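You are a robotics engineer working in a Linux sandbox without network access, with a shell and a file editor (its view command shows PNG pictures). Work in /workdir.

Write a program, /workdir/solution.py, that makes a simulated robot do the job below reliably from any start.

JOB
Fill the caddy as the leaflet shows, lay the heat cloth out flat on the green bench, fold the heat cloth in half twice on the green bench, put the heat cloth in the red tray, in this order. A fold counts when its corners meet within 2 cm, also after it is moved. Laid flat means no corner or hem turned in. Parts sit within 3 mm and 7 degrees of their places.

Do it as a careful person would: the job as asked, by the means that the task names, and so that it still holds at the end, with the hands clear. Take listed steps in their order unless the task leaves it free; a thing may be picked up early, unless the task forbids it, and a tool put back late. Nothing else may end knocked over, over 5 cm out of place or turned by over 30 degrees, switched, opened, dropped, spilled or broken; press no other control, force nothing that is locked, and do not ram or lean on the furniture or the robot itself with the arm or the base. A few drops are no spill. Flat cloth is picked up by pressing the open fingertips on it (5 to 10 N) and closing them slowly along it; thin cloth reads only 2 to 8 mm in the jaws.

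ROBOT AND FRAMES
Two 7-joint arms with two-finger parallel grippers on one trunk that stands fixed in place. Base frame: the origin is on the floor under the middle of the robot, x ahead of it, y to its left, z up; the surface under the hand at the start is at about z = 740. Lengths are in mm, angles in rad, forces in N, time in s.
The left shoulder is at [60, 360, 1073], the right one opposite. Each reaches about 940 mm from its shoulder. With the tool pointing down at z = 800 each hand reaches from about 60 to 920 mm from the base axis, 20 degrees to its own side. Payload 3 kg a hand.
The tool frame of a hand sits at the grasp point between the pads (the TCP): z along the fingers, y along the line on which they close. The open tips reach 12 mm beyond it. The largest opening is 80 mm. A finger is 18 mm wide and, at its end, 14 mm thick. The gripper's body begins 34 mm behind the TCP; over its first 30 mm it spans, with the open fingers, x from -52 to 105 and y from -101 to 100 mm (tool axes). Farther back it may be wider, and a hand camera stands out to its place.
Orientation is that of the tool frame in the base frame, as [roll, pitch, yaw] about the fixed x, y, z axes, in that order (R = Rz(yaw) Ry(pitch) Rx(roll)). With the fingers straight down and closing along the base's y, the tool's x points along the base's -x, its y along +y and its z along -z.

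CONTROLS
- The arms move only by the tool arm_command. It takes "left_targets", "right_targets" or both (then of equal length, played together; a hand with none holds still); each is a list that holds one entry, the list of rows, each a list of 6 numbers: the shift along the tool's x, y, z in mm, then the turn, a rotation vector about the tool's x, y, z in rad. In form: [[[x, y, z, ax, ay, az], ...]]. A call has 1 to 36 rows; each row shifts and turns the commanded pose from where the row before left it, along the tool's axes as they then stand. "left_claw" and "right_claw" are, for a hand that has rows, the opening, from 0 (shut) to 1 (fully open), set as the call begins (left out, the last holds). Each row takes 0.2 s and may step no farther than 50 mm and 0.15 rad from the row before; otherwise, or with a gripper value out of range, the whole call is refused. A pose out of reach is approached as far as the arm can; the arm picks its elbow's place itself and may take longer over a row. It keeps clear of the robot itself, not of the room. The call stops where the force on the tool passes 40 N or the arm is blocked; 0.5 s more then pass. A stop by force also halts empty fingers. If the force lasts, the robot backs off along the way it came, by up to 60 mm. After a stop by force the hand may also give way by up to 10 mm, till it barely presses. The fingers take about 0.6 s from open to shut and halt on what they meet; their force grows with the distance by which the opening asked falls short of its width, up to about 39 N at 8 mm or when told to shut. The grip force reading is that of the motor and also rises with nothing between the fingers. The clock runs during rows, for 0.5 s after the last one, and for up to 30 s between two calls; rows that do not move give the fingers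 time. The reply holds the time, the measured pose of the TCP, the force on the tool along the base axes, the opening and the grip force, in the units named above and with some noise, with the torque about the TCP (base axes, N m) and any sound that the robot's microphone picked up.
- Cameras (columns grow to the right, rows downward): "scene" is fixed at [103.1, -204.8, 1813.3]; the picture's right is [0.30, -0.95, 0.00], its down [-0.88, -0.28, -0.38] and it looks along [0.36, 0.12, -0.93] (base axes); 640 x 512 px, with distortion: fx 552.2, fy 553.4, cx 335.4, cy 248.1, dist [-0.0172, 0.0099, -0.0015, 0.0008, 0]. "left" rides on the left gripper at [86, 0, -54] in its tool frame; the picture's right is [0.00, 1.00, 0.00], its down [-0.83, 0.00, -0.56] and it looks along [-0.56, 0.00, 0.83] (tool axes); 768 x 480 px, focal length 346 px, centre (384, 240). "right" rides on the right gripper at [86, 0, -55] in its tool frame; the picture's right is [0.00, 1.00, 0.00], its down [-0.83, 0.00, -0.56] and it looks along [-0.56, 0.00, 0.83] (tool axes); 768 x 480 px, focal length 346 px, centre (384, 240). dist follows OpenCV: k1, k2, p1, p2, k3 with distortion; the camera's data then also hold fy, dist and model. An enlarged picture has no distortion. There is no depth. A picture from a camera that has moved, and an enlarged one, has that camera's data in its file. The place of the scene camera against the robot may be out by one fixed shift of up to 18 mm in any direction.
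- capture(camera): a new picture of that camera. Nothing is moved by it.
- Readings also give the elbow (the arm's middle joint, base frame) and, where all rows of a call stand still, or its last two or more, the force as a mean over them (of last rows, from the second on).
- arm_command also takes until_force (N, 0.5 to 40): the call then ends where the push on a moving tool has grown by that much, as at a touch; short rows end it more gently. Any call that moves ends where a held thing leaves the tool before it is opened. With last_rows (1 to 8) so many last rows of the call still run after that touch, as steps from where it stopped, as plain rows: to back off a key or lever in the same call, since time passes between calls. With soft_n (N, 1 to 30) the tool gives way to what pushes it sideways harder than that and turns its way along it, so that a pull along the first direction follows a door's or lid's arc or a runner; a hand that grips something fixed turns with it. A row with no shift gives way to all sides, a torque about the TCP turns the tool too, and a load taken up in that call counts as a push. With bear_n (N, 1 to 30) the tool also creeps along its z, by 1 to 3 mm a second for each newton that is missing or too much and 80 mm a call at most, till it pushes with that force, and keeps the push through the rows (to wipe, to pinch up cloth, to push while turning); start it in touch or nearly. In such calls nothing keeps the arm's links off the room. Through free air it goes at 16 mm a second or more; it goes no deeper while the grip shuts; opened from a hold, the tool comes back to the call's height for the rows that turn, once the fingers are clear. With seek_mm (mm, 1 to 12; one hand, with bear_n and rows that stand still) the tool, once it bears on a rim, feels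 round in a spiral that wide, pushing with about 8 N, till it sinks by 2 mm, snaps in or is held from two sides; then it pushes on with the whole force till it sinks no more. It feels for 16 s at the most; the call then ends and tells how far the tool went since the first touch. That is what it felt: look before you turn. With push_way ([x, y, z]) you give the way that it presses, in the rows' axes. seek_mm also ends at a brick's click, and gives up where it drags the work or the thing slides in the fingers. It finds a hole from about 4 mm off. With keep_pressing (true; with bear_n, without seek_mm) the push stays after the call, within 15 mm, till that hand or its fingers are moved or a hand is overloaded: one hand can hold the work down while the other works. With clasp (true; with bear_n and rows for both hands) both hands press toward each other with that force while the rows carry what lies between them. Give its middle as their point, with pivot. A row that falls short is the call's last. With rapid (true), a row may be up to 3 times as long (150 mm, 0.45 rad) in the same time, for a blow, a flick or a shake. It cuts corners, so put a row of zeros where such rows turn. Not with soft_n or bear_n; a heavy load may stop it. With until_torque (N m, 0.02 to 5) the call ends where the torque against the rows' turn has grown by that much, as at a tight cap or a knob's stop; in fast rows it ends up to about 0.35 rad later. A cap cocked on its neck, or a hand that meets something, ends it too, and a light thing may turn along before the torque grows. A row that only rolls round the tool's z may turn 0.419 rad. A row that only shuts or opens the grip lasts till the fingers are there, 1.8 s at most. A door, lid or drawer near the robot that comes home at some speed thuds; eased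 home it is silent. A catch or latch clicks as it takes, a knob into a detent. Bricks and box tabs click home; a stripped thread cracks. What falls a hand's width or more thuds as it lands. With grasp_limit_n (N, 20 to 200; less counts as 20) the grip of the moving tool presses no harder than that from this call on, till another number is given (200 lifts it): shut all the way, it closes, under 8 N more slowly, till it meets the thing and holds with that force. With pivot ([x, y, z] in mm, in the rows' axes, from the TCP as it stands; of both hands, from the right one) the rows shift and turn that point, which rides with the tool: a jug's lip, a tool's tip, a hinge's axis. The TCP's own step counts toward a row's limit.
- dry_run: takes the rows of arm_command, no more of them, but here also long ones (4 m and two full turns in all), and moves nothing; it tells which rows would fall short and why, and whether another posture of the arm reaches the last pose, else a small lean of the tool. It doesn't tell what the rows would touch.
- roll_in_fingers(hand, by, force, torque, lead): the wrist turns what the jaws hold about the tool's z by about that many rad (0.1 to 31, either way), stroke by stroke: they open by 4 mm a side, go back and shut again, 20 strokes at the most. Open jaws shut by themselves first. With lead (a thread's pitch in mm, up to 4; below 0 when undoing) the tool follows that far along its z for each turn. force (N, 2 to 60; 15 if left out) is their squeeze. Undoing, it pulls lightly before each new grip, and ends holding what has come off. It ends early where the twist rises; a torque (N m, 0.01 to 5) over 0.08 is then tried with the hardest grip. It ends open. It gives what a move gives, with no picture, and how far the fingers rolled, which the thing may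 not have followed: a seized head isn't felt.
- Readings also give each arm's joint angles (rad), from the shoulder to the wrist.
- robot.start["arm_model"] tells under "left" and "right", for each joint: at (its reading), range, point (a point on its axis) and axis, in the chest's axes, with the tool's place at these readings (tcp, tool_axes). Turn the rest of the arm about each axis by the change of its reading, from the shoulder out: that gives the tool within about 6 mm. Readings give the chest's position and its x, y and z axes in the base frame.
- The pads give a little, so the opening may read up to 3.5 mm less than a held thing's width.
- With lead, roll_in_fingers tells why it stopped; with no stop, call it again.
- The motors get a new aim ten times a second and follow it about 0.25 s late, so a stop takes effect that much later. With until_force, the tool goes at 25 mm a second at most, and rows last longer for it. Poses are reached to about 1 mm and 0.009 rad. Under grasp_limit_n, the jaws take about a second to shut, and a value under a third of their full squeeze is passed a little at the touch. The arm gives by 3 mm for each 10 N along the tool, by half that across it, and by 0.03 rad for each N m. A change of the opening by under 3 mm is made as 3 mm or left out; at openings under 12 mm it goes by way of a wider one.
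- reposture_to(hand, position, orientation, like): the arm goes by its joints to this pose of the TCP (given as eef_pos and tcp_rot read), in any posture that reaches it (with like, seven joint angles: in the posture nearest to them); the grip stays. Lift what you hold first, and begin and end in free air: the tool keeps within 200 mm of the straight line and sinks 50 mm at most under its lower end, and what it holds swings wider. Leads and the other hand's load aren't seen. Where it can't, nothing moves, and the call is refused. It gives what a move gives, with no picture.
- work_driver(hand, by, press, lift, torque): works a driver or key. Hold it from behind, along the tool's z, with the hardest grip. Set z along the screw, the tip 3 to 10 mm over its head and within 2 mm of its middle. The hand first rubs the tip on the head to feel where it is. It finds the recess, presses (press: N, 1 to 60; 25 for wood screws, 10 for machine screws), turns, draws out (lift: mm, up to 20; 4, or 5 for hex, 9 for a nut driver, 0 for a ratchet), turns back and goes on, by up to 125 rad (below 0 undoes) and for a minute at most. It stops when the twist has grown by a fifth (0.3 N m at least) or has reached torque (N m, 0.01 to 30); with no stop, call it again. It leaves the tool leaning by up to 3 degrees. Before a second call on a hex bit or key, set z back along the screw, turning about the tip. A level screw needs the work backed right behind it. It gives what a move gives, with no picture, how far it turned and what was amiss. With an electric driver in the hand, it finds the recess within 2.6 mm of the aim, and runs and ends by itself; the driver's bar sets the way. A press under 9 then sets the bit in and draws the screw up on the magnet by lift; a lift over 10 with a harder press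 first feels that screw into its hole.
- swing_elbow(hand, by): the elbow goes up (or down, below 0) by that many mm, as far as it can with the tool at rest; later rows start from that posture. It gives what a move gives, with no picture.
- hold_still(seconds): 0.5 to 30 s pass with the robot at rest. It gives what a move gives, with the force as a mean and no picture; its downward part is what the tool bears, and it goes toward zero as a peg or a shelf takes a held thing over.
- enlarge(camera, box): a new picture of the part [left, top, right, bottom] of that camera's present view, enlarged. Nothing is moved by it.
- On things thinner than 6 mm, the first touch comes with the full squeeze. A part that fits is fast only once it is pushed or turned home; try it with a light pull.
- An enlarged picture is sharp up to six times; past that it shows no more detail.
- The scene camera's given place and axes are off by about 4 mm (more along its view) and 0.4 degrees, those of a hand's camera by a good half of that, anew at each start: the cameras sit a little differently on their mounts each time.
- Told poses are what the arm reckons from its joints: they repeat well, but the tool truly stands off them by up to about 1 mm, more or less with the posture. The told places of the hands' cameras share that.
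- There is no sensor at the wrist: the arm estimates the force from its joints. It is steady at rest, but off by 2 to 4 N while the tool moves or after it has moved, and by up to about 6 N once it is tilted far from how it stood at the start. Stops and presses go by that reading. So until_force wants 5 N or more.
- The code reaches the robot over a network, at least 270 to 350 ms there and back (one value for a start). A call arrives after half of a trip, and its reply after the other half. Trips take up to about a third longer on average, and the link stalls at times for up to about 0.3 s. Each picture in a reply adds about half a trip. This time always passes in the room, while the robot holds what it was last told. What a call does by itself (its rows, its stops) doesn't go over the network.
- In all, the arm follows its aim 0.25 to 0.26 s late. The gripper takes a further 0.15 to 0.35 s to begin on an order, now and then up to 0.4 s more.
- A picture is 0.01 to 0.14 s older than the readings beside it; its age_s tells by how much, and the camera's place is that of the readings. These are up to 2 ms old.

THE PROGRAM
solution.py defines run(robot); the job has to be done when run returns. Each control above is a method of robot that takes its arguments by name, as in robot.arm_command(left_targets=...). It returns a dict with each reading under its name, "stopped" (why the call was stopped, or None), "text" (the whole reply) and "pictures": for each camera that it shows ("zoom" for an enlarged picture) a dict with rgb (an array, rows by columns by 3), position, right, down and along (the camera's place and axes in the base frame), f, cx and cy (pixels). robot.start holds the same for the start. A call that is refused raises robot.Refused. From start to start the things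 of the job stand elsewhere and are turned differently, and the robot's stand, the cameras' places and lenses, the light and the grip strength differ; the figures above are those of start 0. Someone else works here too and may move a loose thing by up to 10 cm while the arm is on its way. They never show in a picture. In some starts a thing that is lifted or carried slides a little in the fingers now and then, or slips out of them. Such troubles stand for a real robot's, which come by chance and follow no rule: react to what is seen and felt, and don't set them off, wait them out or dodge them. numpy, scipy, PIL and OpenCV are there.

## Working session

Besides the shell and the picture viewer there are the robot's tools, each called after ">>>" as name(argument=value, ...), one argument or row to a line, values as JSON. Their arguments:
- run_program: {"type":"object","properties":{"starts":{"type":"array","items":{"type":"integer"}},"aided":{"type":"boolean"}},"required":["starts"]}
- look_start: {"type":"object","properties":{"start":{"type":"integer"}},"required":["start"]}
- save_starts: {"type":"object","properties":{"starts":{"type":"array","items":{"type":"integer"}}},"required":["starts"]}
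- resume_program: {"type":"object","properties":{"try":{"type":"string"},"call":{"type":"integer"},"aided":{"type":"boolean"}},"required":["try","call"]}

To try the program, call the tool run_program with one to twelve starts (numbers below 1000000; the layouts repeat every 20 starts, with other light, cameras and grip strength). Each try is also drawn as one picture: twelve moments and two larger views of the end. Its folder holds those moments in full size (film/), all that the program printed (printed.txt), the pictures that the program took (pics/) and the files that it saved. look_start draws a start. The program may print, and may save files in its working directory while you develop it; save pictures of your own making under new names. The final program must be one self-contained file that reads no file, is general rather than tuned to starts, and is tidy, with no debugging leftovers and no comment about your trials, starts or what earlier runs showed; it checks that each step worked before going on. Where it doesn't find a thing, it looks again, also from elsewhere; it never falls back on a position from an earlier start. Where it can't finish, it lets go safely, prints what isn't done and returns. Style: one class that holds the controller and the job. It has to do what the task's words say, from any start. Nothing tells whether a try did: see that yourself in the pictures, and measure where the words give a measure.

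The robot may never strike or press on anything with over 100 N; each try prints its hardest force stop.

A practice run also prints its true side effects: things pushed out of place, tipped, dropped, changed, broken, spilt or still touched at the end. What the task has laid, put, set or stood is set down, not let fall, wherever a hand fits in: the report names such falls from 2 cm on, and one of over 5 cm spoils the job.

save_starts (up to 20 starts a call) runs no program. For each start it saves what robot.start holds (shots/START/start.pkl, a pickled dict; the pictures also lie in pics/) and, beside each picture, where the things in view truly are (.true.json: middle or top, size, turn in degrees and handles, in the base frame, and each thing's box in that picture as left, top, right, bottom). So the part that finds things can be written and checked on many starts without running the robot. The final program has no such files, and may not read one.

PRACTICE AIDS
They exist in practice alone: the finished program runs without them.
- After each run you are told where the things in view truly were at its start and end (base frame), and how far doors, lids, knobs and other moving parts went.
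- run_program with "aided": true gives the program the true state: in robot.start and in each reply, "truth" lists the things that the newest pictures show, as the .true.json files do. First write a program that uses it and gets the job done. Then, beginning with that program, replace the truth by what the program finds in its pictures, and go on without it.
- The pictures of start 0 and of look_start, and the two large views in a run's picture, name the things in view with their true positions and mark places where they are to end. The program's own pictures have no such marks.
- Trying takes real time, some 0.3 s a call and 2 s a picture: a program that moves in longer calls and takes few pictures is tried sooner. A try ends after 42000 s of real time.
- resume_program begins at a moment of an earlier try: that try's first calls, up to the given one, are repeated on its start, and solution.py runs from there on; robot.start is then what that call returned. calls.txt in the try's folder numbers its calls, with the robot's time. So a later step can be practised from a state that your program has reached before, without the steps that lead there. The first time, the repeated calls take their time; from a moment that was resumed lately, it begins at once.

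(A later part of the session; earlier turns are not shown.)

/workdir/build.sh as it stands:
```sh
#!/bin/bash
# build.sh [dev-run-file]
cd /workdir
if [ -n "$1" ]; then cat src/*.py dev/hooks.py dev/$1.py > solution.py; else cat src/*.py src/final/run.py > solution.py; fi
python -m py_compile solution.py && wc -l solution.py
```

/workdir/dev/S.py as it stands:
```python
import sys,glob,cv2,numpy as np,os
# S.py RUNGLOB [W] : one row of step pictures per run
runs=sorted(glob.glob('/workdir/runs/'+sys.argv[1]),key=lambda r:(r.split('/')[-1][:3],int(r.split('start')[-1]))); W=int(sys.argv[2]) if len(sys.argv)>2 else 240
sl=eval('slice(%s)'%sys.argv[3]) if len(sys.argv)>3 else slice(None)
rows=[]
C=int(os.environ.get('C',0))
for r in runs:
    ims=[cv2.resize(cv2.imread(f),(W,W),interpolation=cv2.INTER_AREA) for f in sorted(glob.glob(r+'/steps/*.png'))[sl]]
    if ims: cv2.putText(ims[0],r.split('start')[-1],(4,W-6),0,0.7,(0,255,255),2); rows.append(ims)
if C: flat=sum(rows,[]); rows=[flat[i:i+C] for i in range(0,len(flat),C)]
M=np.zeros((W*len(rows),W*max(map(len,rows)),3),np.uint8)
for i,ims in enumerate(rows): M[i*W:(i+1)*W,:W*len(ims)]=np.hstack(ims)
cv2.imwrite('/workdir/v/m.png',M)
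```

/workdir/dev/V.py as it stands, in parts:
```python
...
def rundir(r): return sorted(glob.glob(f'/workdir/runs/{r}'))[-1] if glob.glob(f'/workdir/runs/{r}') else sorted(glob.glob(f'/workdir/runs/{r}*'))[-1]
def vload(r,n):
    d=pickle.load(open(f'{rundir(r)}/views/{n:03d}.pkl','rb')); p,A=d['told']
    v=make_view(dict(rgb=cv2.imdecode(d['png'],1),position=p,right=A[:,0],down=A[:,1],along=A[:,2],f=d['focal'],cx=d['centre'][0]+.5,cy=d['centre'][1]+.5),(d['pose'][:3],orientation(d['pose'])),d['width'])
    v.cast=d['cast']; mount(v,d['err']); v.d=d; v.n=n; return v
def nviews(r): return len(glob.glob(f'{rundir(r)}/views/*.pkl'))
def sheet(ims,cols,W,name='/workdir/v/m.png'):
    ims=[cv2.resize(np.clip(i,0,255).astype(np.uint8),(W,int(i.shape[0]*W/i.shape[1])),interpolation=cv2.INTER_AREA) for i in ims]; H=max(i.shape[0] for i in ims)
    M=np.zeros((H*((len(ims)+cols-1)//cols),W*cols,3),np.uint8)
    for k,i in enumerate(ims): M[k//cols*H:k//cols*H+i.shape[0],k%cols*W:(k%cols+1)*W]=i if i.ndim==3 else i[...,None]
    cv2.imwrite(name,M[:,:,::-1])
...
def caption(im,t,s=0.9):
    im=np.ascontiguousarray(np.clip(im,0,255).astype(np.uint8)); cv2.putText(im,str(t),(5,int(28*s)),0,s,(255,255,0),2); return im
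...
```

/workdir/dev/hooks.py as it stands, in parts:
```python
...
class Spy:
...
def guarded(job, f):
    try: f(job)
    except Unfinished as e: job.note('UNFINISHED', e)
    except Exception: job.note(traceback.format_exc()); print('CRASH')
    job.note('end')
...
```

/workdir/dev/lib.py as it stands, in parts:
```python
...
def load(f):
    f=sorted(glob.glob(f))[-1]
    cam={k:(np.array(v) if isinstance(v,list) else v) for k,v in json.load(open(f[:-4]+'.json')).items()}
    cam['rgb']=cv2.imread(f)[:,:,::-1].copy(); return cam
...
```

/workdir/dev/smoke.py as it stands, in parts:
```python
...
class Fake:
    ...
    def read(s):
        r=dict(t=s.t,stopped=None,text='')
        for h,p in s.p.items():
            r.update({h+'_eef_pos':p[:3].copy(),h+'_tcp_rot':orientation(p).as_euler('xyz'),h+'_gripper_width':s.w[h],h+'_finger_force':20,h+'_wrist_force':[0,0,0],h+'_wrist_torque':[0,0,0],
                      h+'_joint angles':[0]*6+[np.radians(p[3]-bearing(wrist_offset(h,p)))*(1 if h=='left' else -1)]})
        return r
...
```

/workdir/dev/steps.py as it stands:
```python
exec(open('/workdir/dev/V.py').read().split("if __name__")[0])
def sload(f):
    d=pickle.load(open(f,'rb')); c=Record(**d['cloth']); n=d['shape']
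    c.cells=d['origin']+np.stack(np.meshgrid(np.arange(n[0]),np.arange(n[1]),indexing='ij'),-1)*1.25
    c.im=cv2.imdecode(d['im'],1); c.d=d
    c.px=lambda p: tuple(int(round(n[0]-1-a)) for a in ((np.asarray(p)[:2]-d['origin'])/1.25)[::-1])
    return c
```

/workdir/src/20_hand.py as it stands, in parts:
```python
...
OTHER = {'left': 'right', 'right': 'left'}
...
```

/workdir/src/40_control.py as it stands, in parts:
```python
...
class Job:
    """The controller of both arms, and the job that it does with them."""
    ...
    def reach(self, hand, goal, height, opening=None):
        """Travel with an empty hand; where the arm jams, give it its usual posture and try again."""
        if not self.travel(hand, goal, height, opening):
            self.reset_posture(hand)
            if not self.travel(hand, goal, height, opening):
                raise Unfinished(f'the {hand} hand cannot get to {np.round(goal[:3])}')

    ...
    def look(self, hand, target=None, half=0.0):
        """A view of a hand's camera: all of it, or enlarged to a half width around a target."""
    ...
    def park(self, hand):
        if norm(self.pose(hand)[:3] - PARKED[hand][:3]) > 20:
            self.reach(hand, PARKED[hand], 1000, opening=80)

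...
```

```bash
cd /workdir; for r in runs/043_*; do echo "== $r"; grep -E "UNFINISHED|Error|STOP| grip | move " $r/log.txt | cut -c1-330 | tail -7; done; python dev/S.py '043_*' 150
```

```text
== runs/043_start113
[264] grip ('stopped in row 3 (left hand): it sank and bears again, or is held from two sides; the commanded pose is now the measured one', [('left', ([418.7, 120.8, 793.8]), ([1.8, 0.9, 1.7]), 25.4)])
[330] move (['stopped in row 4 (right hand): the force on the tool passed its limit at 54 N (the readings are from after the stop); the commanded pose is now the measured one'], [('right', ([ 439., -618.,  965.,   90.,   -0.,    0.]), ([ 509., -187., 1138.,    0.,   34.,    0.]))])
[332] move (['stopped in row 3 (right hand): the force on the tool passed its limit at 203 N (the readings are from after the stop); the commanded pose is now the measured one'], [('right', ([ 435., -606.,  986.,   91.,   -4.,    1.]), ([ 439., -618., 1090.,   90.,   -0.,    0.]))])
[485] move (['stopped in row 23 (left hand): the arm was blocked (arm near the other arm); the commanded pose is now the measured one'], [('left', ([ 537., -186.,  963., -174.,   15.,   -1.]), ([ 545., -216.,  880., -181.,   16.,    0.])), ('right', ([ 340., -256.,  979.,    3.,    0.,   -1.]), ([ 329., -212.,  880.,   -1.,    0
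[568] move (['left hand out of reach, approached as far as the arm can: row 7 (row 7: the arm would meet the other arm; short by 7.0 mm and 0.105 rad)'], [('left', ([ 536., -166.,  946., -138.,    0.,   -0.]), ([ 423., -209.,  924.,  -30.,    0.,    0.])), ('right', ([ 426., -198.,  949.,   48.,    0.,    0.]), ([ 682., -359.,  
[570] move (['left hand out of reach, approached as far as the arm can: row 2 (row 2: the arm would meet the other arm; short by 9.0 mm and 0.07 rad)', 'right hand out of reach, approached as far as the arm can: row 2 (row 2: the arm would meet the other arm; short by 20.0 mm and 0.087 rad)', 'stopped in row 2 (left hand): the a
[602] UNFINISHED the cloth is not folded and in the tray
== runs/043_start114
[502] grip ('stopped in row 1 (right hand): the force on the tool passed its limit at 62 N (the readings are from after the stop); the commanded pose is now the measured one', [('right', ([ 384. , -269.5,  752.5]), ([-1.6,  0.3,  0.1]), 2.4), ('left', ([589.4, -98.5, 754.4]), ([0.8, 0.8, 0.4]), 2.4)])
[502] STOP stopped in row 1 (right hand): the force on the tool passed its limit at 62 N (the readings are from after the stop); the commanded pose is now the measured one
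[771] grip ('stopped in row 1 (left hand): the force on the tool passed its limit at 46 N (the readings are from after the stop); the commanded pose is now the measured one', [('right', ([ 416.3, -205.9,  753.8]), ([0.3, 0.8, 1.6]), 4.8), ('left', ([427.7, 101.6, 752.5]), ([ 0.5,  0. , -1. ]), 1.9)])
[771] STOP stopped in row 1 (left hand): the force on the tool passed its limit at 46 N (the readings are from after the stop); the commanded pose is now the measured one
[962] move (['left hand out of reach, approached as far as the arm can: row 3 (row 3: joint 1 at its end (1 is at the shoulder); short by 11.0 mm and 0.0 rad)'], [('left', ([ 598.,  -56., 1003., -150.,   -8.,   -0.]), ([ 617.,   86., 1135.,   70.,   34.,    0.]))])
[963] move (['left hand out of reach, approached as far as the arm can: row 1 (row 1: joint 1 at its end (1 is at the shoulder); short by 32.0 mm and 0.0 rad)'], [('left', ([ 598.,  -54., 1014., -150.,   -8.,    0.]), ([ 598.,  -56., 1090., -150.,   -8.,   -0.]))])
[1025] UNFINISHED the cloth is not folded and in the tray
== runs/043_start115
[294] move (['stopped in row 4 (right hand): the force on the tool passed its limit at 65 N (the readings are from after the stop); the commanded pose is now the measured one'], [('right', ([ 433., -514.,  971.,   90.,   -0.,   -0.]), ([ 506.,  -79., 1136.,    0.,   34.,    0.]))])
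[460] grip ('stopped in row 3 (left hand): the force on the tool passed its limit at 58 N (the readings are from after the stop); the commanded pose is now the measured one', [('right', ([ 399.8, -205.1,  754.4]), ([-1.4, -0.8,  0.3]), 35.6), ('left', ([315.8,  85.1, 754.1]), ([ 0.7,  1. , -0.4]), 35.6)])
[464] grip ('stopped in row 2 (left hand): the force on the tool passed its limit at 46 N (the readings are from after the stop); the commanded pose is now the measured one', [('right', ([ 399.8, -203.6,  754.7]), ([ 0.4, -1.3,  2. ]), 2.1), ('left', ([316.5,  85.3, 753.9]), ([-1.1,  2.3,  3.4]), 2.3)])
[464] STOP stopped in row 2 (left hand): the force on the tool passed its limit at 46 N (the readings are from after the stop); the commanded pose is now the measured one
[764] move (['left hand out of reach, approached as far as the arm can: row 2 (row 2: joint 1 at its end (1 is at the shoulder); short by 23.0 mm and 0.0 rad)'], [('left', ([ 552.,  -76.,  945., -165.,   -7.,    0.]), ([ 576.,   84., 1137.,   70.,   34.,    0.]))])
[765] move (['left hand out of reach, approached as far as the arm can: row 1 (row 1: joint 1 at its end (1 is at the shoulder); short by 9.0 mm and 0.0 rad)'], [('left', ([ 552.,  -74.,  972., -164.,   -8.,   -0.]), ([ 552.,  -76., 1090., -165.,   -7.,    0.]))])
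[780] UNFINISHED the cloth is not folded and in the tray
== runs/043_start116
[210] grip ('stopped in row 3 (left hand): it sank and bears again, or is held from two sides; the commanded pose is now the measured one', [('left', ([490.2, 340.7, 804.7]), ([ 1.3, -0.1,  0.7]), 17.2)])
[265] grip ('stopped in row 3 (left hand): it sank and bears again, or is held from two sides; the commanded pose is now the measured one', [('left', ([500.4, 264.3, 804.9]), ([ 2. , -0.2, -1.7]), 26.9)])
[307] move (['stopped in row 4 (right hand): the force on the tool passed its limit at 74 N (the readings are from after the stop); the commanded pose is now the measured one'], [('right', ([ 539., -569.,  963.,   90.,   -0.,    0.]), ([ 611., -138., 1136.,    0.,   34.,    0.]))])
[308] move (['stopped in row 2 (right hand): the force on the tool passed its limit at 40 N (the readings are from after the stop); the commanded pose is now the measured one'], [('right', ([ 536., -563.,  972.,   90.,   -3.,    1.]), ([ 539., -569., 1090.,   90.,   -0.,    0.]))])
[588] UNFINISHED the cloth is not folded and in the tray
== runs/043_start117
[150] move (['stopped in row 4 (left hand): the held thing left the tool; the commanded pose is now the measured one'], [('left', ([ 499.,  378.,  871., -130.,    0.,    0.]), ([ 574.,  148.,  948., -130.,    0.,   -0.]))])
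[340] move (['stopped in row 4 (right hand): the force on the tool passed its limit at 62 N (the readings are from after the stop); the commanded pose is now the measured one'], [('right', ([ 538., -567.,  966.,   90.,    0.,   -0.]), ([ 609., -132., 1137.,    0.,   34.,    0.]))])
[341] move (['stopped in row 3 (right hand): the force on the tool passed its limit at 179 N (the readings are from after the stop); the commanded pose is now the measured one'], [('right', ([ 536., -560., 1000.,   90.,   -1.,    0.]), ([ 538., -567., 1090.,   90.,    0.,   -0.]))])
[408] move (['stopped in row 29 (right hand): the held thing left the tool; the commanded pose is now the measured one'], [('left', ([ 550.,   -4., 1120.,  -90.,   -0.,    0.]), ([ 550.,   70., 1120.,  -90.,    0.,    0.])), ('right', ([ 549., -295., 1120.,   90.,   -0.,   -0.]), ([ 550., -370., 1120.,   90.,    0.,    0.]))])
[419] move (['left hand out of reach, approached as far as the arm can: row 23 (row 23: the arm would meet the other arm; short by 12.0 mm and 0.017 rad)'], [('left', ([ 440., -260., 1200.,   45.,    0.,  -17.]), ([ 402., -298., 1200.,   45.,    0.,  -20.]))])
[827] UNFINISHED the cloth could not be laid flat
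== runs/043_start118
[292] move (['stopped in row 4 (left hand): the held thing left the tool; the commanded pose is now the measured one'], [('left', ([ 352.,  153.,  876., -100.,   10.,    0.]), ([ 507.,  174.,  947., -102.,   10.,   -0.]))])
[330] move (['left hand out of reach, approached as far as the arm can: row 23 (row 23: joint 4 at its end (1 is at the shoulder); short by 9.0 mm and 0.0 rad)'], [('left', ([ 307.,  142.,  927., -176.,   48.,   -0.]), ([ 304.,  148.,  900., -175.,   48.,    0.]))])
[331] move (['left hand out of reach, approached as far as the arm can: row 1 (row 1: joint 4 at its end (1 is at the shoulder); short by 31.0 mm and 0.0 rad)'], [('left', ([ 309.,  140.,  936., -176.,   48.,   -1.]), ([ 307.,  142., 1090., -176.,   48.,   -0.]))])
[342] move (['left hand out of reach, approached as far as the arm can: row 32 (row 32: joint 4 at its end (1 is at the shoulder); short by 11.0 mm and 0.0 rad)'], [('left', ([ 307.,  142.,  926., -176.,   48.,   -0.]), ([ 304.,  148.,  900., -175.,   48.,    0.]))])
[342] UNFINISHED the left hand cannot get to [304. 148. 900.]
== runs/043_start119
[908] move (['the left forearm leant on something, up to 39 N', 'hardest press of base, trunk or arm so far: 61 N', 'stopped in row 1 (left hand): the arm was blocked (forearm on something outside); the commanded pose is now the measured one'], [('left', ([ 745.,  197.,  783., -205.,   50.,   -2.]), ([ 685.,  207., 1006.,  -14.,
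[930] move (['the left forearm leant on something, up to 37 N', 'hardest press of base, trunk or arm so far: 61 N', 'stopped in row 8 (left hand): the arm was blocked (forearm on something outside); the commanded pose is now the measured one'], [('left', ([ 740.,  197.,  777., -204.,   49.,   -1.]), ([ 733.,  195.,  757., -203.,
[932] move (['the left forearm leant on something, up to 41 N', 'hardest press of base, trunk or arm so far: 61 N', 'stopped in row 1 (left hand): the arm was blocked (forearm on something outside); the commanded pose is now the measured one'], [('left', ([ 746.,  198.,  786., -205.,   50.,   -2.]), ([ 651.,  613., 1006.,   23.,
[997] move (['the left forearm leant on something, up to 41 N', 'hardest press of base, trunk or arm so far: 61 N', 'stopped in row 8 (left hand): the arm was blocked (forearm on something outside); the commanded pose is now the measured one'], [('left', ([ 740.,  194.,  771., -205.,   49.,   -2.]), ([ 733.,  195.,  757., -203.,
[998] move (['the left forearm leant on something, up to 42 N', 'hardest press of base, trunk or arm so far: 61 N', 'stopped in row 1 (left hand): the arm was blocked (forearm on something outside); the commanded pose is now the measured one'], [('left', ([ 746.,  197.,  781., -205.,   50.,   -3.]), ([ 685.,  207., 1006.,  -14.,
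[1006] move (['left hand out of reach, approached as far as the arm can: row 6 (row 6: joint 5, 6 at its end (1 is at the shoulder); short by 2.0 mm and 0.07 rad)', 'hardest press of base, trunk or arm so far: 61 N'], [('left', ([ 734.,  199., 1075., -174.,   47.,   -2.]), ([ 685.,  207., 1006.,  -14.,   34.,    0.]))])
[1006] UNFINISHED the left hand cannot get to [ 685.  207. 1006.]
== runs/043_start120
[402] grip ('stopped in row 1 (right hand): the force on the tool passed its limit at 80 N (the readings are from after the stop); the commanded pose is now the measured one', [('right', ([ 393.8, -297.6,  753.6]), ([ 1.4, -0.9,  1.8]), 47.2), ('left', ([506.1, -50. , 753.5]), ([-1.6, -1.2,  3. ]), 36.4)])
[402] STOP stopped in row 1 (right hand): the force on the tool passed its limit at 80 N (the readings are from after the stop); the commanded pose is now the measured one
[680] grip ('stopped in row 1 (right hand): the force on the tool passed its limit at 40 N (the readings are from after the stop); the commanded pose is now the measured one', [('right', ([ 349.9, -272.8,  752.4]), ([ 1.3, -0.6,  1.2]), 1.8), ('left', ([279.5,  -3.2, 752.3]), ([-1. , -0.3,  1.3]), 2.0)])
[680] STOP stopped in row 1 (right hand): the force on the tool passed its limit at 40 N (the readings are from after the stop); the commanded pose is now the measured one
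[710] move (['left hand out of reach, approached as far as the arm can: row 2 (row 2: the arm would meet the other arm; short by 43.0 mm and 0.0 rad)'], [('left', ([281.,  13., 926., -75.,   0.,  -0.]), ([ 566.,   27., 1136.,   70.,   34.,    0.]))])
[711] move (['left hand out of reach, approached as far as the arm can: row 1 (row 1: the arm would meet the other arm; short by 41.0 mm and 0.0 rad)'], [('left', ([280.,  12., 925., -75.,   0.,  -0.]), ([ 281.,   13., 1090.,  -75.,    0.,   -0.]))])
[968] UNFINISHED the cloth could not be laid flat
== runs/043_start121
[180] grip ('stopped in row 3 (left hand): it sank and bears again, or is held from two sides; the commanded pose is now the measured one', [('left', ([688.8, 456.4, 805.9]), ([ 0.1, -0.5,  1.7]), 17.6)])
[214] grip ('stopped in row 3 (left hand): it sank and bears again, or is held from two sides; the commanded pose is now the measured one', [('left', ([648. , 462. , 805.8]), ([-0.4,  0.4,  0.3]), 17.4)])
[259] move (['heard: thud', 'stopped in row 11 (left hand): the held thing left the tool; the commanded pose is now the measured one'], [('left', ([471., 297., 947., -50., -10.,  -0.]), ([546., 508., 947., -51., -10.,  -0.]))])
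[509] UNFINISHED the glue part could not be put in the caddy
== runs/043_start122
[641] move (['right hand out of reach, approached as far as the arm can: row 3 (row 3: the arm would meet the other arm; short by 23.0 mm and 0.0 rad)'], [('right', ([545., -75., 977.,  29.,  -8.,   0.]), ([ 400., -480., 1080.,   20.,    0.,    0.]))])
[642] move (['right hand out of reach, approached as far as the arm can: row 1 (row 1: the arm would meet the other arm; short by 38.0 mm and 0.0 rad)'], [('right', ([545., -75., 977.,  29.,  -8.,   0.]), ([ 545.,  -75., 1090.,   29.,   -8.,    0.]))])
[648] move (['left hand out of reach, approached as far as the arm can: row 4 (row 4: joint 1 at its end (1 is at the shoulder); short by 30.0 mm and 0.0 rad)'], [('left', ([ 655.,  -17., 1031., -152.,    0.,    0.]), ([ 676.,  127., 1136.,   70.,   34.,    0.]))])
[649] move (['left hand out of reach, approached as far as the arm can: row 1 (row 1: joint 1 at its end (1 is at the shoulder); short by 23.0 mm and 0.0 rad)'], [('left', ([ 655.,  -17., 1036., -152.,    0.,    0.]), ([ 655.,  -17., 1090., -152.,    0.,    0.]))])
[664] UNFINISHED the cloth is not folded and in the tray
== runs/043_start123
[378] move (['stopped in row 12 (left hand): the force on the tool passed its limit at 46 N (the readings are from after the stop); the commanded pose is now the measured one'], [('left', ([448., 143., 796., -90.,  10.,   0.]), ([413., 142., 767., -90.,  16.,   0.])), ('right', ([ 446., -184.,  793.,   90.,    0.,    0.]), ([ 41
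[606] move (['stopped in row 16 (right hand): the held thing left the tool; the commanded pose is now the measured one'], [('left', ([ 552.,  154., 1119.,  -90.,    0.,   -0.]), ([ 550.,  200., 1120.,  -90.,    0.,    0.])), ('right', ([ 549., -194., 1120.,   90.,    0.,   -0.]), ([ 550., -240., 1120.,   90.,    0.,    0.]))])
[675] move (['stopped in row 26 (left hand): the held thing left the tool; the commanded pose is now the measured one'], [('left', ([ 551.,  156., 1121.,  -90.,    0.,   -0.]), ([ 550.,  200., 1120.,  -90.,    0.,    0.])), ('right', ([ 550., -196., 1120.,   90.,    0.,   -0.]), ([ 550., -240., 1120.,   90.,    0.,    0.]))])
[794] grip ('stopped in row 1 (right hand): the force on the tool passed its limit at 77 N (the readings are from after the stop); the commanded pose is now the measured one', [('right', ([ 397.5, -165.9,  752.5]), ([-1. ,  0.2, -0.9]), 14.3), ('left', ([547.3, 104.9, 753.5]), ([-0.1, -0.4,  2.5]), 17.0)])
[794] STOP stopped in row 1 (right hand): the force on the tool passed its limit at 77 N (the readings are from after the stop); the commanded pose is now the measured one
[1021] UNFINISHED the cloth could not be laid flat
== runs/043_start125
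[402] grip ('stopped in row 1 (right hand): the force on the tool passed its limit at 53 N (the readings are from after the stop); the commanded pose is now the measured one', [('right', ([ 423.5, -200.7,  754. ]), ([-5.6, -3.1, 18.6]), 2.4), ('left', ([461.1, -18.5, 752.5]), ([-1.6,  0.5,  0.4]), 2.8)])
[402] STOP stopped in row 1 (right hand): the force on the tool passed its limit at 53 N (the readings are from after the stop); the commanded pose is now the measured one
[658] move (['right hand out of reach, approached as far as the arm can: row 2 (row 2: the arm would meet the other arm; short by 12.0 mm and 0.0 rad)'], [('right', ([ 401., -176.,  949.,  181.,   32.,    0.]), ([ 400., -480., 1080.,   20.,    0.,    0.]))])
[660] move (['right hand out of reach, approached as far as the arm can: row 1 (row 1: the arm would meet the other arm; short by 47.0 mm and 0.0 rad)'], [('right', ([ 401., -176.,  949.,  181.,   33.,    0.]), ([ 401., -176., 1090.,  181.,   32.,    0.]))])
[681] UNFINISHED the cloth is not folded and in the tray
```

View /workdir/v/m.png

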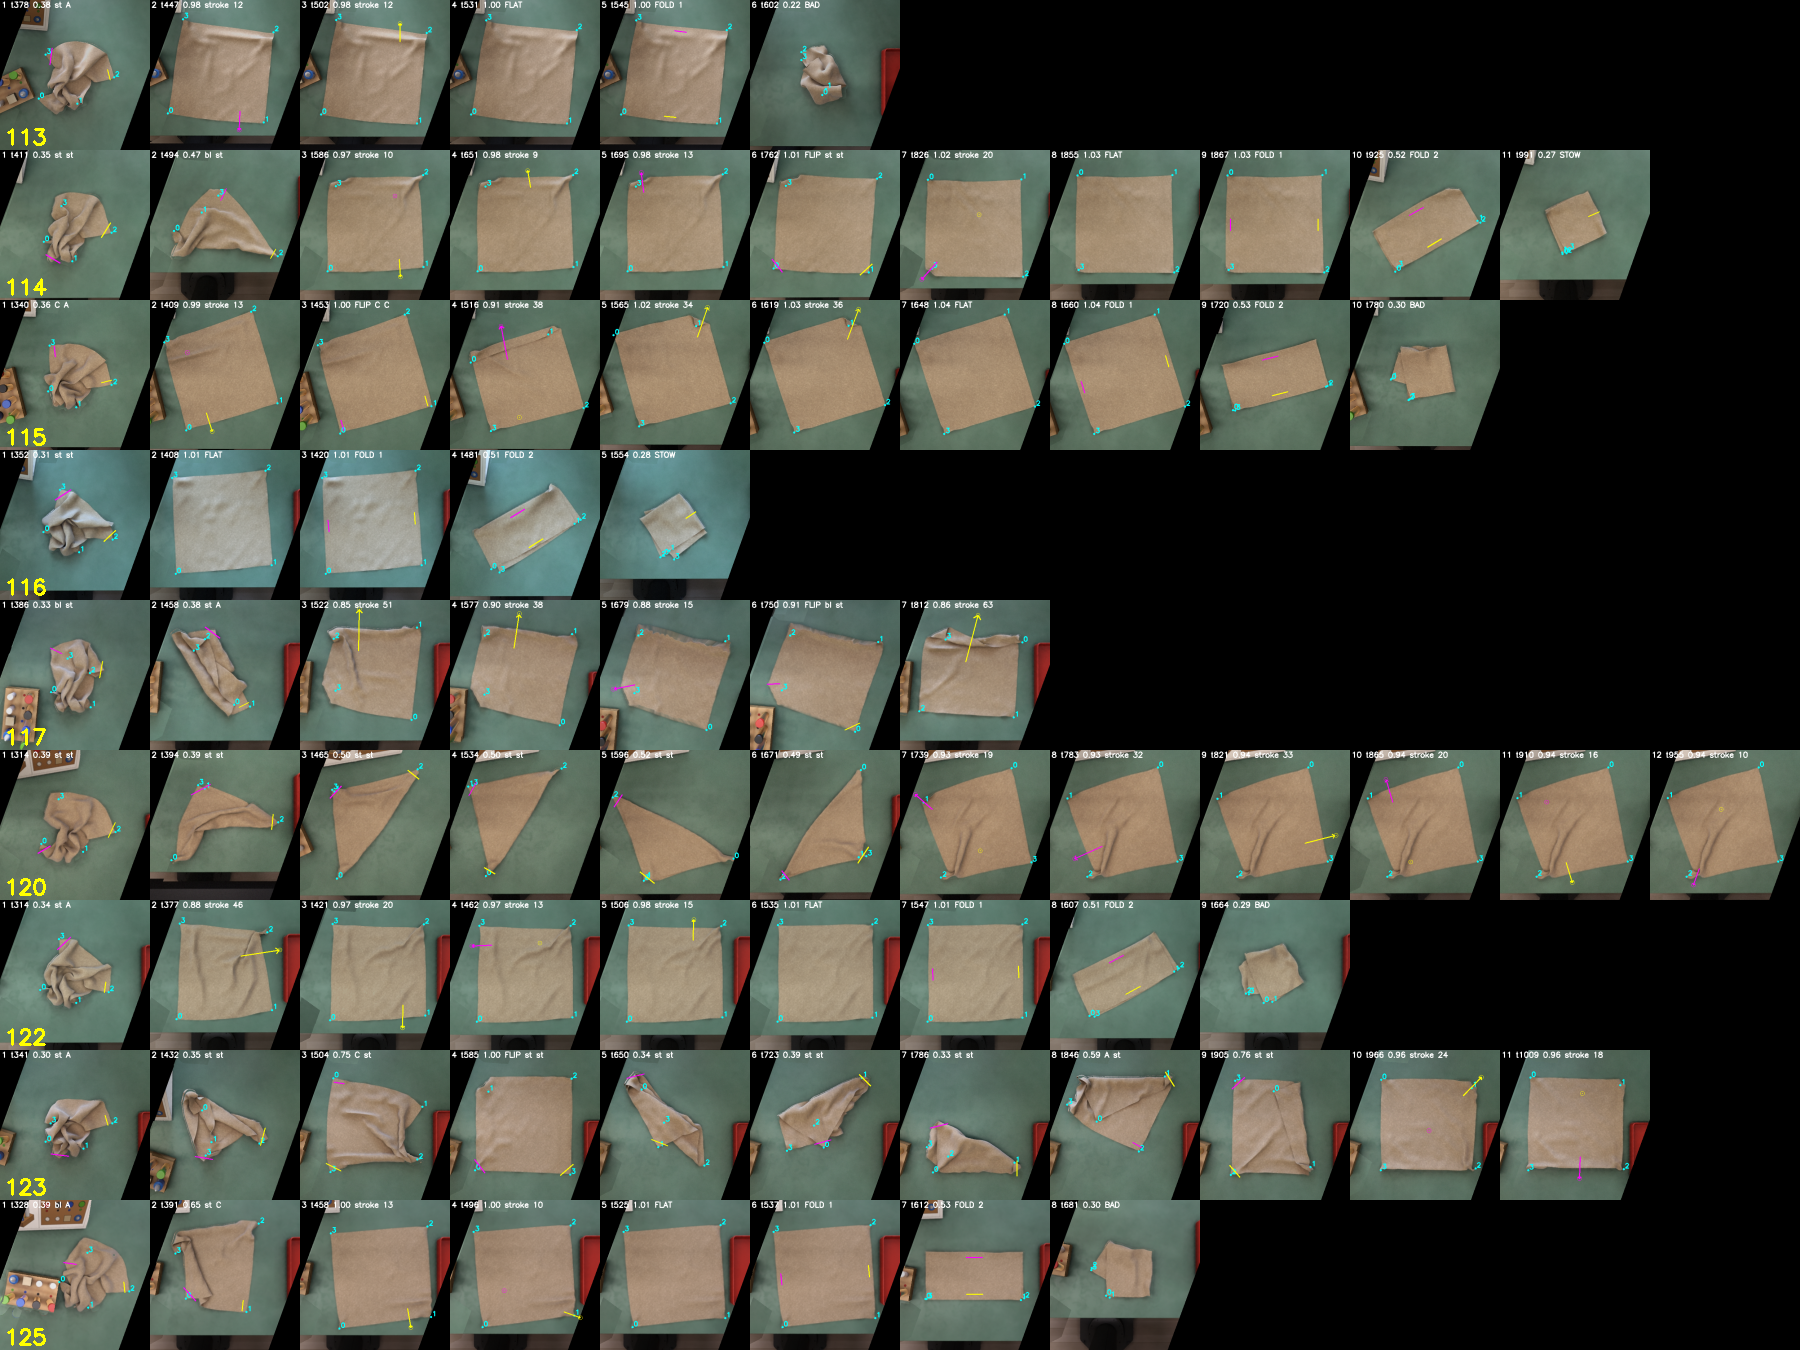

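```bash
cd /workdir && ls runs/043_start113/film | head -20; python - <<'EOF'
import cv2,glob,numpy as np
fs=['runs/043_start113/film.png']
im=cv2.imread(fs[0]); print(im.shape)
a=[cv2.imread(f'shots/{n}/pics/000_scene.png') for n in (13,15,16,17)]
cv2.imwrite('v/a.png',np.vstack([np.hstack(a[:2]),np.hstack(a[2:])]))
EOF
grep -E "FOLDED|folding|fold to|kinds.*F[12]|spine" -A0 runs/043_*/log.txt | grep -E "FOLDED" | cut -c1-250
```

```text
00_0s.png
01_25s.png
02_66s.png
03_92s.png
04_118s.png
05_163s.png
06_233s.png
07_299s.png
08_381s.png
09_477s.png
10_569s.png
11_605s.png
(1000, 1280, 3)
runs/043_start113/log.txt:[602] FOLDED 2 [128.72 206.3  142.67 192.88] ([[396, -205, 741], [418, -218, 742], [545, -132, 741], [518, -132, 741]], [26, 27, 132, 142, 153, 166], 0.21)
runs/043_start114/log.txt:[912] FOLDED 2 [338.84 165.81 340.43 166.28] ([[408, 72, 741], [584, -213, 741], [578, -222, 741], [423, 65, 762]], [11, 27, 322, 327, 335, 340], 0.51)
runs/043_start114/log.txt:[978] FOLDED 4 [176.43 166.82 171.69 172.78] ([[409, 12, 741], [414, 14, 741], [411, -1, 742], [424, -9, 766]], [5, 13, 15, 28, 35, 36], 0.27)
runs/043_start115/log.txt:[705] FOLDED 2 [341.85 168.14 338.73 167.67] ([[408, 95, 741], [489, -228, 741], [491, -233, 743], [406, 88, 754]], [6, 15, 327, 332, 333, 338], 0.51)
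runs/043_start115/log.txt:[780] FOLDED 4 [237.14 162.34 172.43 201.67] ([[454, 88, 743], [456, 85, 741], [382, 26, 741], [385, 23, 751]], [4, 11, 95, 95, 95, 95], 0.29)
runs/043_start116/log.txt:[466] FOLDED 2 [357.27 148.75 335.37 175.31] ([[416, 86, 741], [574, -203, 743], [588, -224, 741], [405, 58, 742]], [25, 30, 311, 329, 336, 355], 0.51)
runs/043_start116/log.txt:[542] FOLDED 4 [189.11 166.22 165.73 192.07] ([[405, -50, 743], [420, -71, 741], [397, -40, 741], [390, -87, 743]], [13, 26, 34, 39, 40, 48], 0.28)
runs/043_start122/log.txt:[592] FOLDED 2 [355.21 154.97 330.44 171.47] ([[447, 153, 743], [601, -141, 747], [613, -157, 744], [445, 135, 742]], [18, 20, 317, 332, 337, 352], 0.51)
runs/043_start122/log.txt:[664] FOLDED 4 [220.43 157.21 184.28 191.79] ([[473, 49, 741], [476, 19, 741], [505, 110, 741], [503, 100, 750]], [14, 30, 60, 69, 86, 96], 0.28)
runs/043_start125/log.txt:[594] FOLDED 2 [166.33 338.08 168.96 340.23] ([[466, 41, 753], [463, -290, 744], [469, -301, 742], [466, 37, 742]], [12, 13, 327, 331, 338, 342], 0.5)
runs/043_start125/log.txt:[681] FOLDED 4 [161.89 185.27 204.46 230.83] ([[398, -45, 747], [391, -57, 741], [494, 5, 741], [486, 6, 744]], [9, 15, 102, 108, 114, 120], 0.29)
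```

View /workdir/runs/043_start113/film.png

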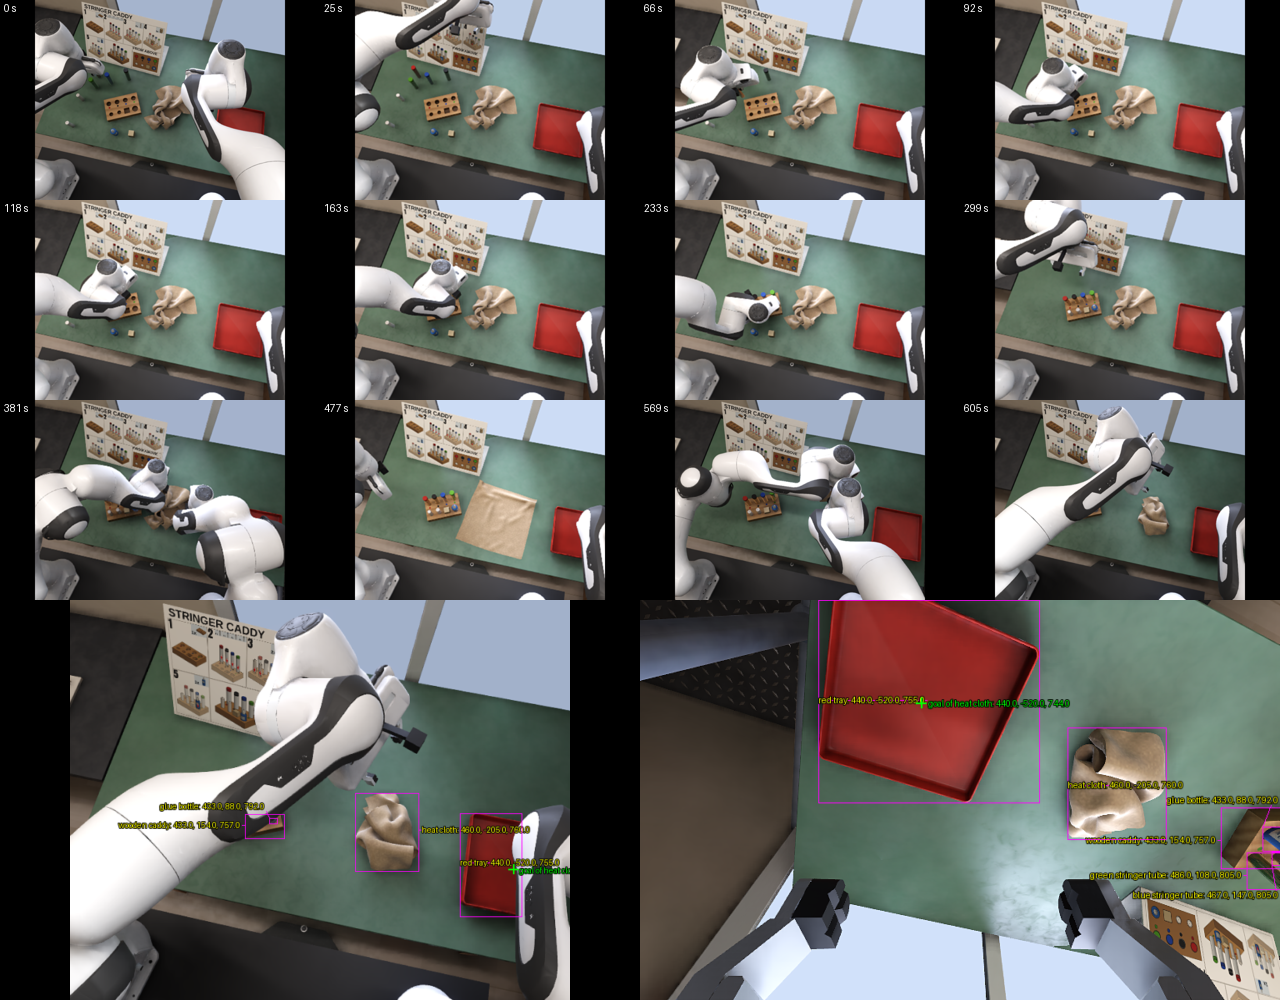

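```bash
cd /workdir && cat > /tmp/t.py <<'EOF'
exec(open('/workdir/dev/V.py').read().split("if __name__")[0])
ims=[]
for r in ('043_start113','043_start115','043_start114'):
    k=0
    for n in range(1,nviews(r)+1):
        d=pickle.load(open(f'{rundir(r)}/views/{n:03d}.pkl','rb'))
        if d['hand']=='right':
            k+=1
            if k in (2,4): ims.append(caption(vload(r,n).rgb,f"{r} {d['pose'].round()}",0.7))
sheet(ims,2,640)
EOF
python /tmp/t.py; grep -B2 -A6 "right hand): the force" runs/043_start113/log.txt | cut -c1-200 | head -12; grep -A3 -B3 "tray \[" runs/043_start114/log.txt | cut -c1-200 | head
```

```text
[290] depth 747.5 [0.4 1.5 0.2] 26.6
[299] CADDY DONE
[330] move (['stopped in row 4 (right hand): the force on the tool passed its limit at 54 N (the readings are from after the stop); the commanded pose is now the measured one'], [('right', ([ 439., -6
[332] move (['stopped in row 3 (right hand): the force on the tool passed its limit at 203 N (the readings are from after the stop); the commanded pose is now the measured one'], [('right', ([ 435., -
[336] reset_posture 
[342] tray [ 440. -444.   -2.] [ 440. -525.]
[342] square [ 430. -140.   -5.] 16.35 [ 440. -444.   -2.]
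[365] cloth (([489.6 , -85.34]), (0.3778409090909091))
[365] flaws [(([ 392., -126.]), 132, 45.0), (([582., -12.]), 124, 6.0), (([ 572., -189.]), 50, 21.0), (([403.,  40.]), 65, 4.0), (([357., -38.]), 34, 35.0), (([ 606., -100.]), 41, 2.0)]
[378] STEP 1 [[408.0, 42.0, 742.0], [391.0, -92.0, 744.0], [482.0, -220.0, 741.0], [561.0, 18.0, 741.0]] {'right': (([ 491., -202.,  753.,  103.,    0.,   -2.]), 36), 'left': (([555.,  -2., 752., -97.
[366] move (['stopped in row 4 (right hand): the force on the tool passed its limit at 69 N (the readings are from after the stop); the commanded pose is now the measured one'], [('right', ([ 540., -5
[367] move (['stopped in row 3 (right hand): the force on the tool passed its limit at 47 N (the readings are from after the stop); the commanded pose is now the measured one'], [('right', ([ 537., -5
[371] reset_posture 
[378] tray [ 539. -474.    0.] [ 542. -477.]
[378] square [ 540. -100.    0.] 51.6 [ 539. -474.    0.]
[399] cloth (([570.74, -70.68]), (0.3511679292929293))
[399] flaws [(([608.,  12.]), 138, 15.0), (([ 576., -188.]), 135, 6.0), (([445., -72.]), 116, 45.0), (([ 544., -190.]), 122, 6.0), (([686., -71.]), 79, 4.0), (([674.,  -9.]), 17, 21.0), (([445.,  21.]
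```

View /workdir/v/m.png

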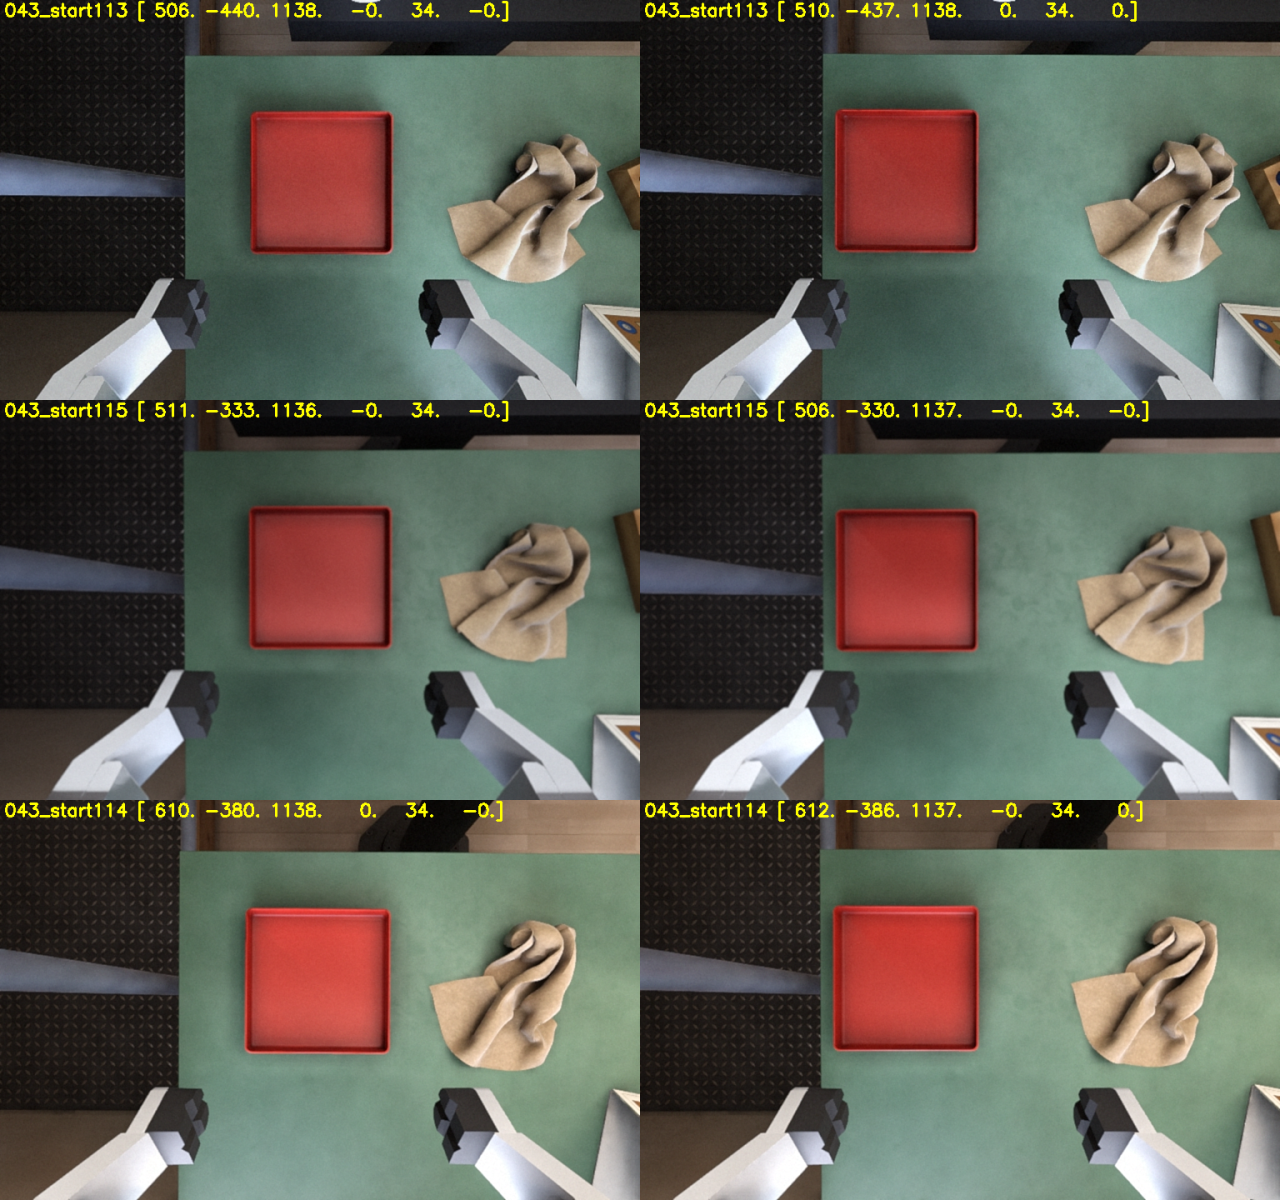

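```bash
cd /workdir && for s in 114 115 116 122 125; do echo "== $s"; awk '/FOLDED 2/{f=1} f' runs/043_start$s/log.txt | grep -vE "cloth|move|reset|touched|STEP|kinds" | sed 's/, (\[[^]]*\]))/)/g' | cut -c1-215; done; cat > dev/run_look.py <<'EOF'
def body(job):
    for hand, p in (('right', (450, -300, 1100, -90, -45)), ('right', (330, -330, 1120, -70, -30)), ('right', (620, -300, 1100, -110, -40)), ('left', (450, 330, 1100, 90, -45)), ('left', (500, 200, 1100, 0, -45))):
        job.park(OTHER[hand]); job.reach(hand, np.array([*p, 0.]), 1000, 80); job.look(hand)
def run(robot): guarded(Job(Spy(robot)), body)
EOF
./build.sh run_look
```

```text
== 114
[912] FOLDED 2 [338.84 165.81 340.43 166.28] ([[408, 72, 741], [584, -213, 741], [578, -222, 741], [423, 65, 762]], [11, 27, 322, 327, 335, 340], 0.51)
[932] pressed [('right', (754.8), ([-1.1, -1.5,  7.4])), ('left', (755.2), ([-0.2,  0.4,  7.1]))]
[935] pinch [('right', (755.1), 4.1, 37.6), ('left', (758.3), 7.9, 22.7)]
[935] can_follow no
[935] can_follow no
[935] can_follow no
[935] can_follow no
[935] can_follow no
[935] can_follow no
[935] can_follow no
[935] can_follow no
[935] can_follow no
[935] fold to [510.   -30.   -61.17]
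[942] folding [4.8, 4.1] ([[493, -70, 784], [497, -72, 782], [492, -76, 785], [481, -26, 814]], [5, 6, 7, 55, 58, 59], 0.06)
[946] folding [4.8, 4.1] ([[368, 64, 762], [372, 62, 760], [366, 60, 763], [354, 105, 793]], [5, 5, 7, 53, 55, 57], 0.07)
[950] folding [4.1, 4.3] ([[409, 12, 742], [414, 13, 741], [411, -1, 742], [424, -9, 766]], [5, 13, 14, 28, 35, 35], 0.24)
[978] FOLDED 4 [176.43 166.82 171.69 172.78] ([[409, 12, 741], [414, 14, 741], [411, -1, 742], [424, -9, 766]], [5, 13, 15, 28, 35, 36], 0.27)
[998] pressed [('right', (754.9), ([-1. , -0.9,  6.7]))]
[999] pinch [('right', (755.6), 2.2, 37.0)]
[1007] pressed [('right', (755.2), ([-2.1, -2.3, 10. ]))]
[1009] pinch [('right', (755.3), 2.2, 36.9)]
[1016] pressed [('right', (755.1), ([-3.6, -2.9, 14.1]))]
[1018] pinch [('right', (755.1), 2.2, 37.3)]
[1025] end
== 115
[705] FOLDED 2 [341.85 168.14 338.73 167.67] ([[408, 95, 741], [489, -228, 741], [491, -233, 743], [406, 88, 754]], [6, 15, 327, 332, 333, 338], 0.51)
[727] pressed [('right', (754.8), ([-2.8, -1. ,  7.6])), ('left', (755.5), ([-1.1, -0.9,  6.9]))]
[730] pinch [('right', (754.9), 12.2, 33.5), ('left', (757.9), 8.1, 24.1)]
[730] can_follow no
[730] can_follow no
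[730] can_follow no
[730] can_follow no
[730] can_follow no
[730] can_follow no
[730] can_follow no
[730] can_follow no
[730] can_follow no
[730] can_follow no
[730] can_follow no
[730] can_follow no
[730] can_follow no
[730] can_follow no
[730] can_follow no
[730] can_follow no
[730] can_follow no
[730] can_follow no
[730] can_follow no
[730] fold to [470.   -30.   -75.88]
[740] folding [4.2, 12.2] ([[505, -23, 751], [511, -27, 754], [452, -71, 785], [444, -55, 801]], [8, 24, 79, 80, 85, 86], 0.08)
[744] folding [4.2, 12.2] ([[408, 148, 741], [415, 139, 741], [361, 89, 764], [351, 109, 780]], [11, 27, 77, 79, 79, 81], 0.08)
[747] folding [4.4, 12.2] ([[454, 88, 743], [456, 85, 741], [381, 26, 741], [384, 23, 750]], [4, 10, 95, 95, 96, 96], 0.26)
[780] FOLDED 4 [237.14 162.34 172.43 201.67] ([[454, 88, 743], [456, 85, 741], [382, 26, 741], [385, 23, 751]], [4, 11, 95, 95, 95, 95], 0.29)
[780] end
== 116
[466] FOLDED 2 [357.27 148.75 335.37 175.31] ([[416, 86, 741], [574, -203, 743], [588, -224, 741], [405, 58, 742]], [25, 30, 311, 329, 336, 355], 0.51)
[488] pressed [('right', (754.7), ([-0.1, -0.9,  6.5])), ('left', (755.4), ([-0.3,  0.8,  5.5]))]
[494] pinch [('right', (758.0), 9.0, 20.3), ('left', (755.4), 2.5, 6.6)]
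[501] pressed [('left', (755.2), ([-0.4,  2.2, 10.3]))]
[507] pinch [('left', (755.3), 5.0, 4.5)]
[507] fold to [510.   -90.   -58.67]
[511] folding [4.6, 5.0] ([[497, -58, 788], [507, -76, 800], [503, -82, 770], [471, -82, 807]], [24, 31, 31, 37, 40, 49], 0.09)
[514] folding [4.6, 5.0] ([[373, 15, 765], [383, -4, 778], [379, -10, 748], [345, -8, 784]], [25, 31, 31, 39, 41, 50], 0.08)
[517] folding [4.6, 5.0] ([[409, -49, 743], [423, -70, 741], [401, -39, 741], [393, -86, 743]], [13, 25, 34, 38, 40, 48], 0.26)
[542] FOLDED 4 [189.11 166.22 165.73 192.07] ([[405, -50, 743], [420, -71, 741], [397, -40, 741], [390, -87, 743]], [13, 26, 34, 39, 40, 48], 0.28)
[561] pressed [('right', (755.5), ([0.6, 0.4, 7.1]))]
[562] pinch [('right', (755.8), 2.1, 23.0)]
[570] pressed [('right', (755.6), ([-1.1, -1.4, 10. ]))]
[572] pinch [('right', (755.8), 2.1, 22.8)]
[580] pressed [('right', (755.3), ([-3.3, -2.4, 14.3]))]
[582] pinch [('right', (755.6), 2.1, 23.5)]
[588] end
== 122
[592] FOLDED 2 [355.21 154.97 330.44 171.47] ([[447, 153, 743], [601, -141, 747], [613, -157, 744], [445, 135, 742]], [18, 20, 317, 332, 337, 352], 0.51)
[614] pressed [('right', (756.1), ([-0.5,  0.1,  5.5])), ('left', (753.8), ([-2.1,  3.1,  7.1]))]
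[620] pinch [('right', (756.3), 8.5, 4.3), ('left', (753.8), 10.1, 28.1)]
[620] can_follow no
[620] can_follow no
[620] can_follow no
[620] can_follow no
[620] can_follow no
[620] can_follow no
[620] can_follow no
[620] fold to [570.    10.   -61.93]
[626] folding [4.1, 2.5] ([[523, 29, 784], [539, -10, 788], [603, 6, 741], [576, 44, 751]], [42, 48, 64, 75, 81, 94], 0.09)
[629] folding [4.1, 2.5] ([[434, 143, 763], [456, 102, 767], [512, 119, 742], [481, 183, 741]], [47, 64, 66, 71, 84, 89], 0.1)
[632] folding [4.1, 2.5] ([[474, 50, 741], [476, 19, 741], [506, 110, 741], [504, 100, 751]], [14, 31, 59, 68, 86, 96], 0.27)
[664] FOLDED 4 [220.43 157.21 184.28 191.79] ([[473, 49, 741], [476, 19, 741], [505, 110, 741], [503, 100, 750]], [14, 30, 60, 69, 86, 96], 0.28)
[664] end
== 125
[594] FOLDED 2 [166.33 338.08 168.96 340.23] ([[466, 41, 753], [463, -290, 744], [469, -301, 742], [466, 37, 742]], [12, 13, 327, 331, 338, 342], 0.5)
[602] can_follow no
[602] can_follow no
[618] pressed [('left', (755.1), ([-0.3,  1. ,  7.8])), ('right', (757.4), ([-2.4, -5.3, 12.1]))]
[622] pinch [('left', (757.1), 8.0, 17.7), ('right', (757.5), 2.8, 26.6)]
[629] pressed [('right', (757.8), ([ 0. , -1.5,  4.7]))]
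[635] pinch [('right', (757.6), 3.2, 9.8)]
[635] fold to [ 470.   -110.    -90.25]
[638] folding [4.4, 3.2] ([[462, -110, 799], [465, -139, 800], [530, -137, 746], [525, -111, 748]], [27, 29, 81, 84, 85, 90], 0.08)
[642] folding [4.4, 3.2] ([[389, 52, 779], [388, 28, 782], [464, 11, 741], [458, 51, 741]], [24, 40, 79, 84, 88, 94], 0.08)
[646] folding [4.4, 3.2] ([[397, -46, 747], [391, -57, 741], [494, 5, 741], [487, 5, 745]], [8, 14, 103, 110, 114, 120], 0.26)
[681] FOLDED 4 [161.89 185.27 204.46 230.83] ([[398, -45, 747], [391, -57, 741], [494, 5, 741], [486, 6, 744]], [9, 15, 102, 108, 114, 120], 0.29)
[681] end
1913 solution.py
```

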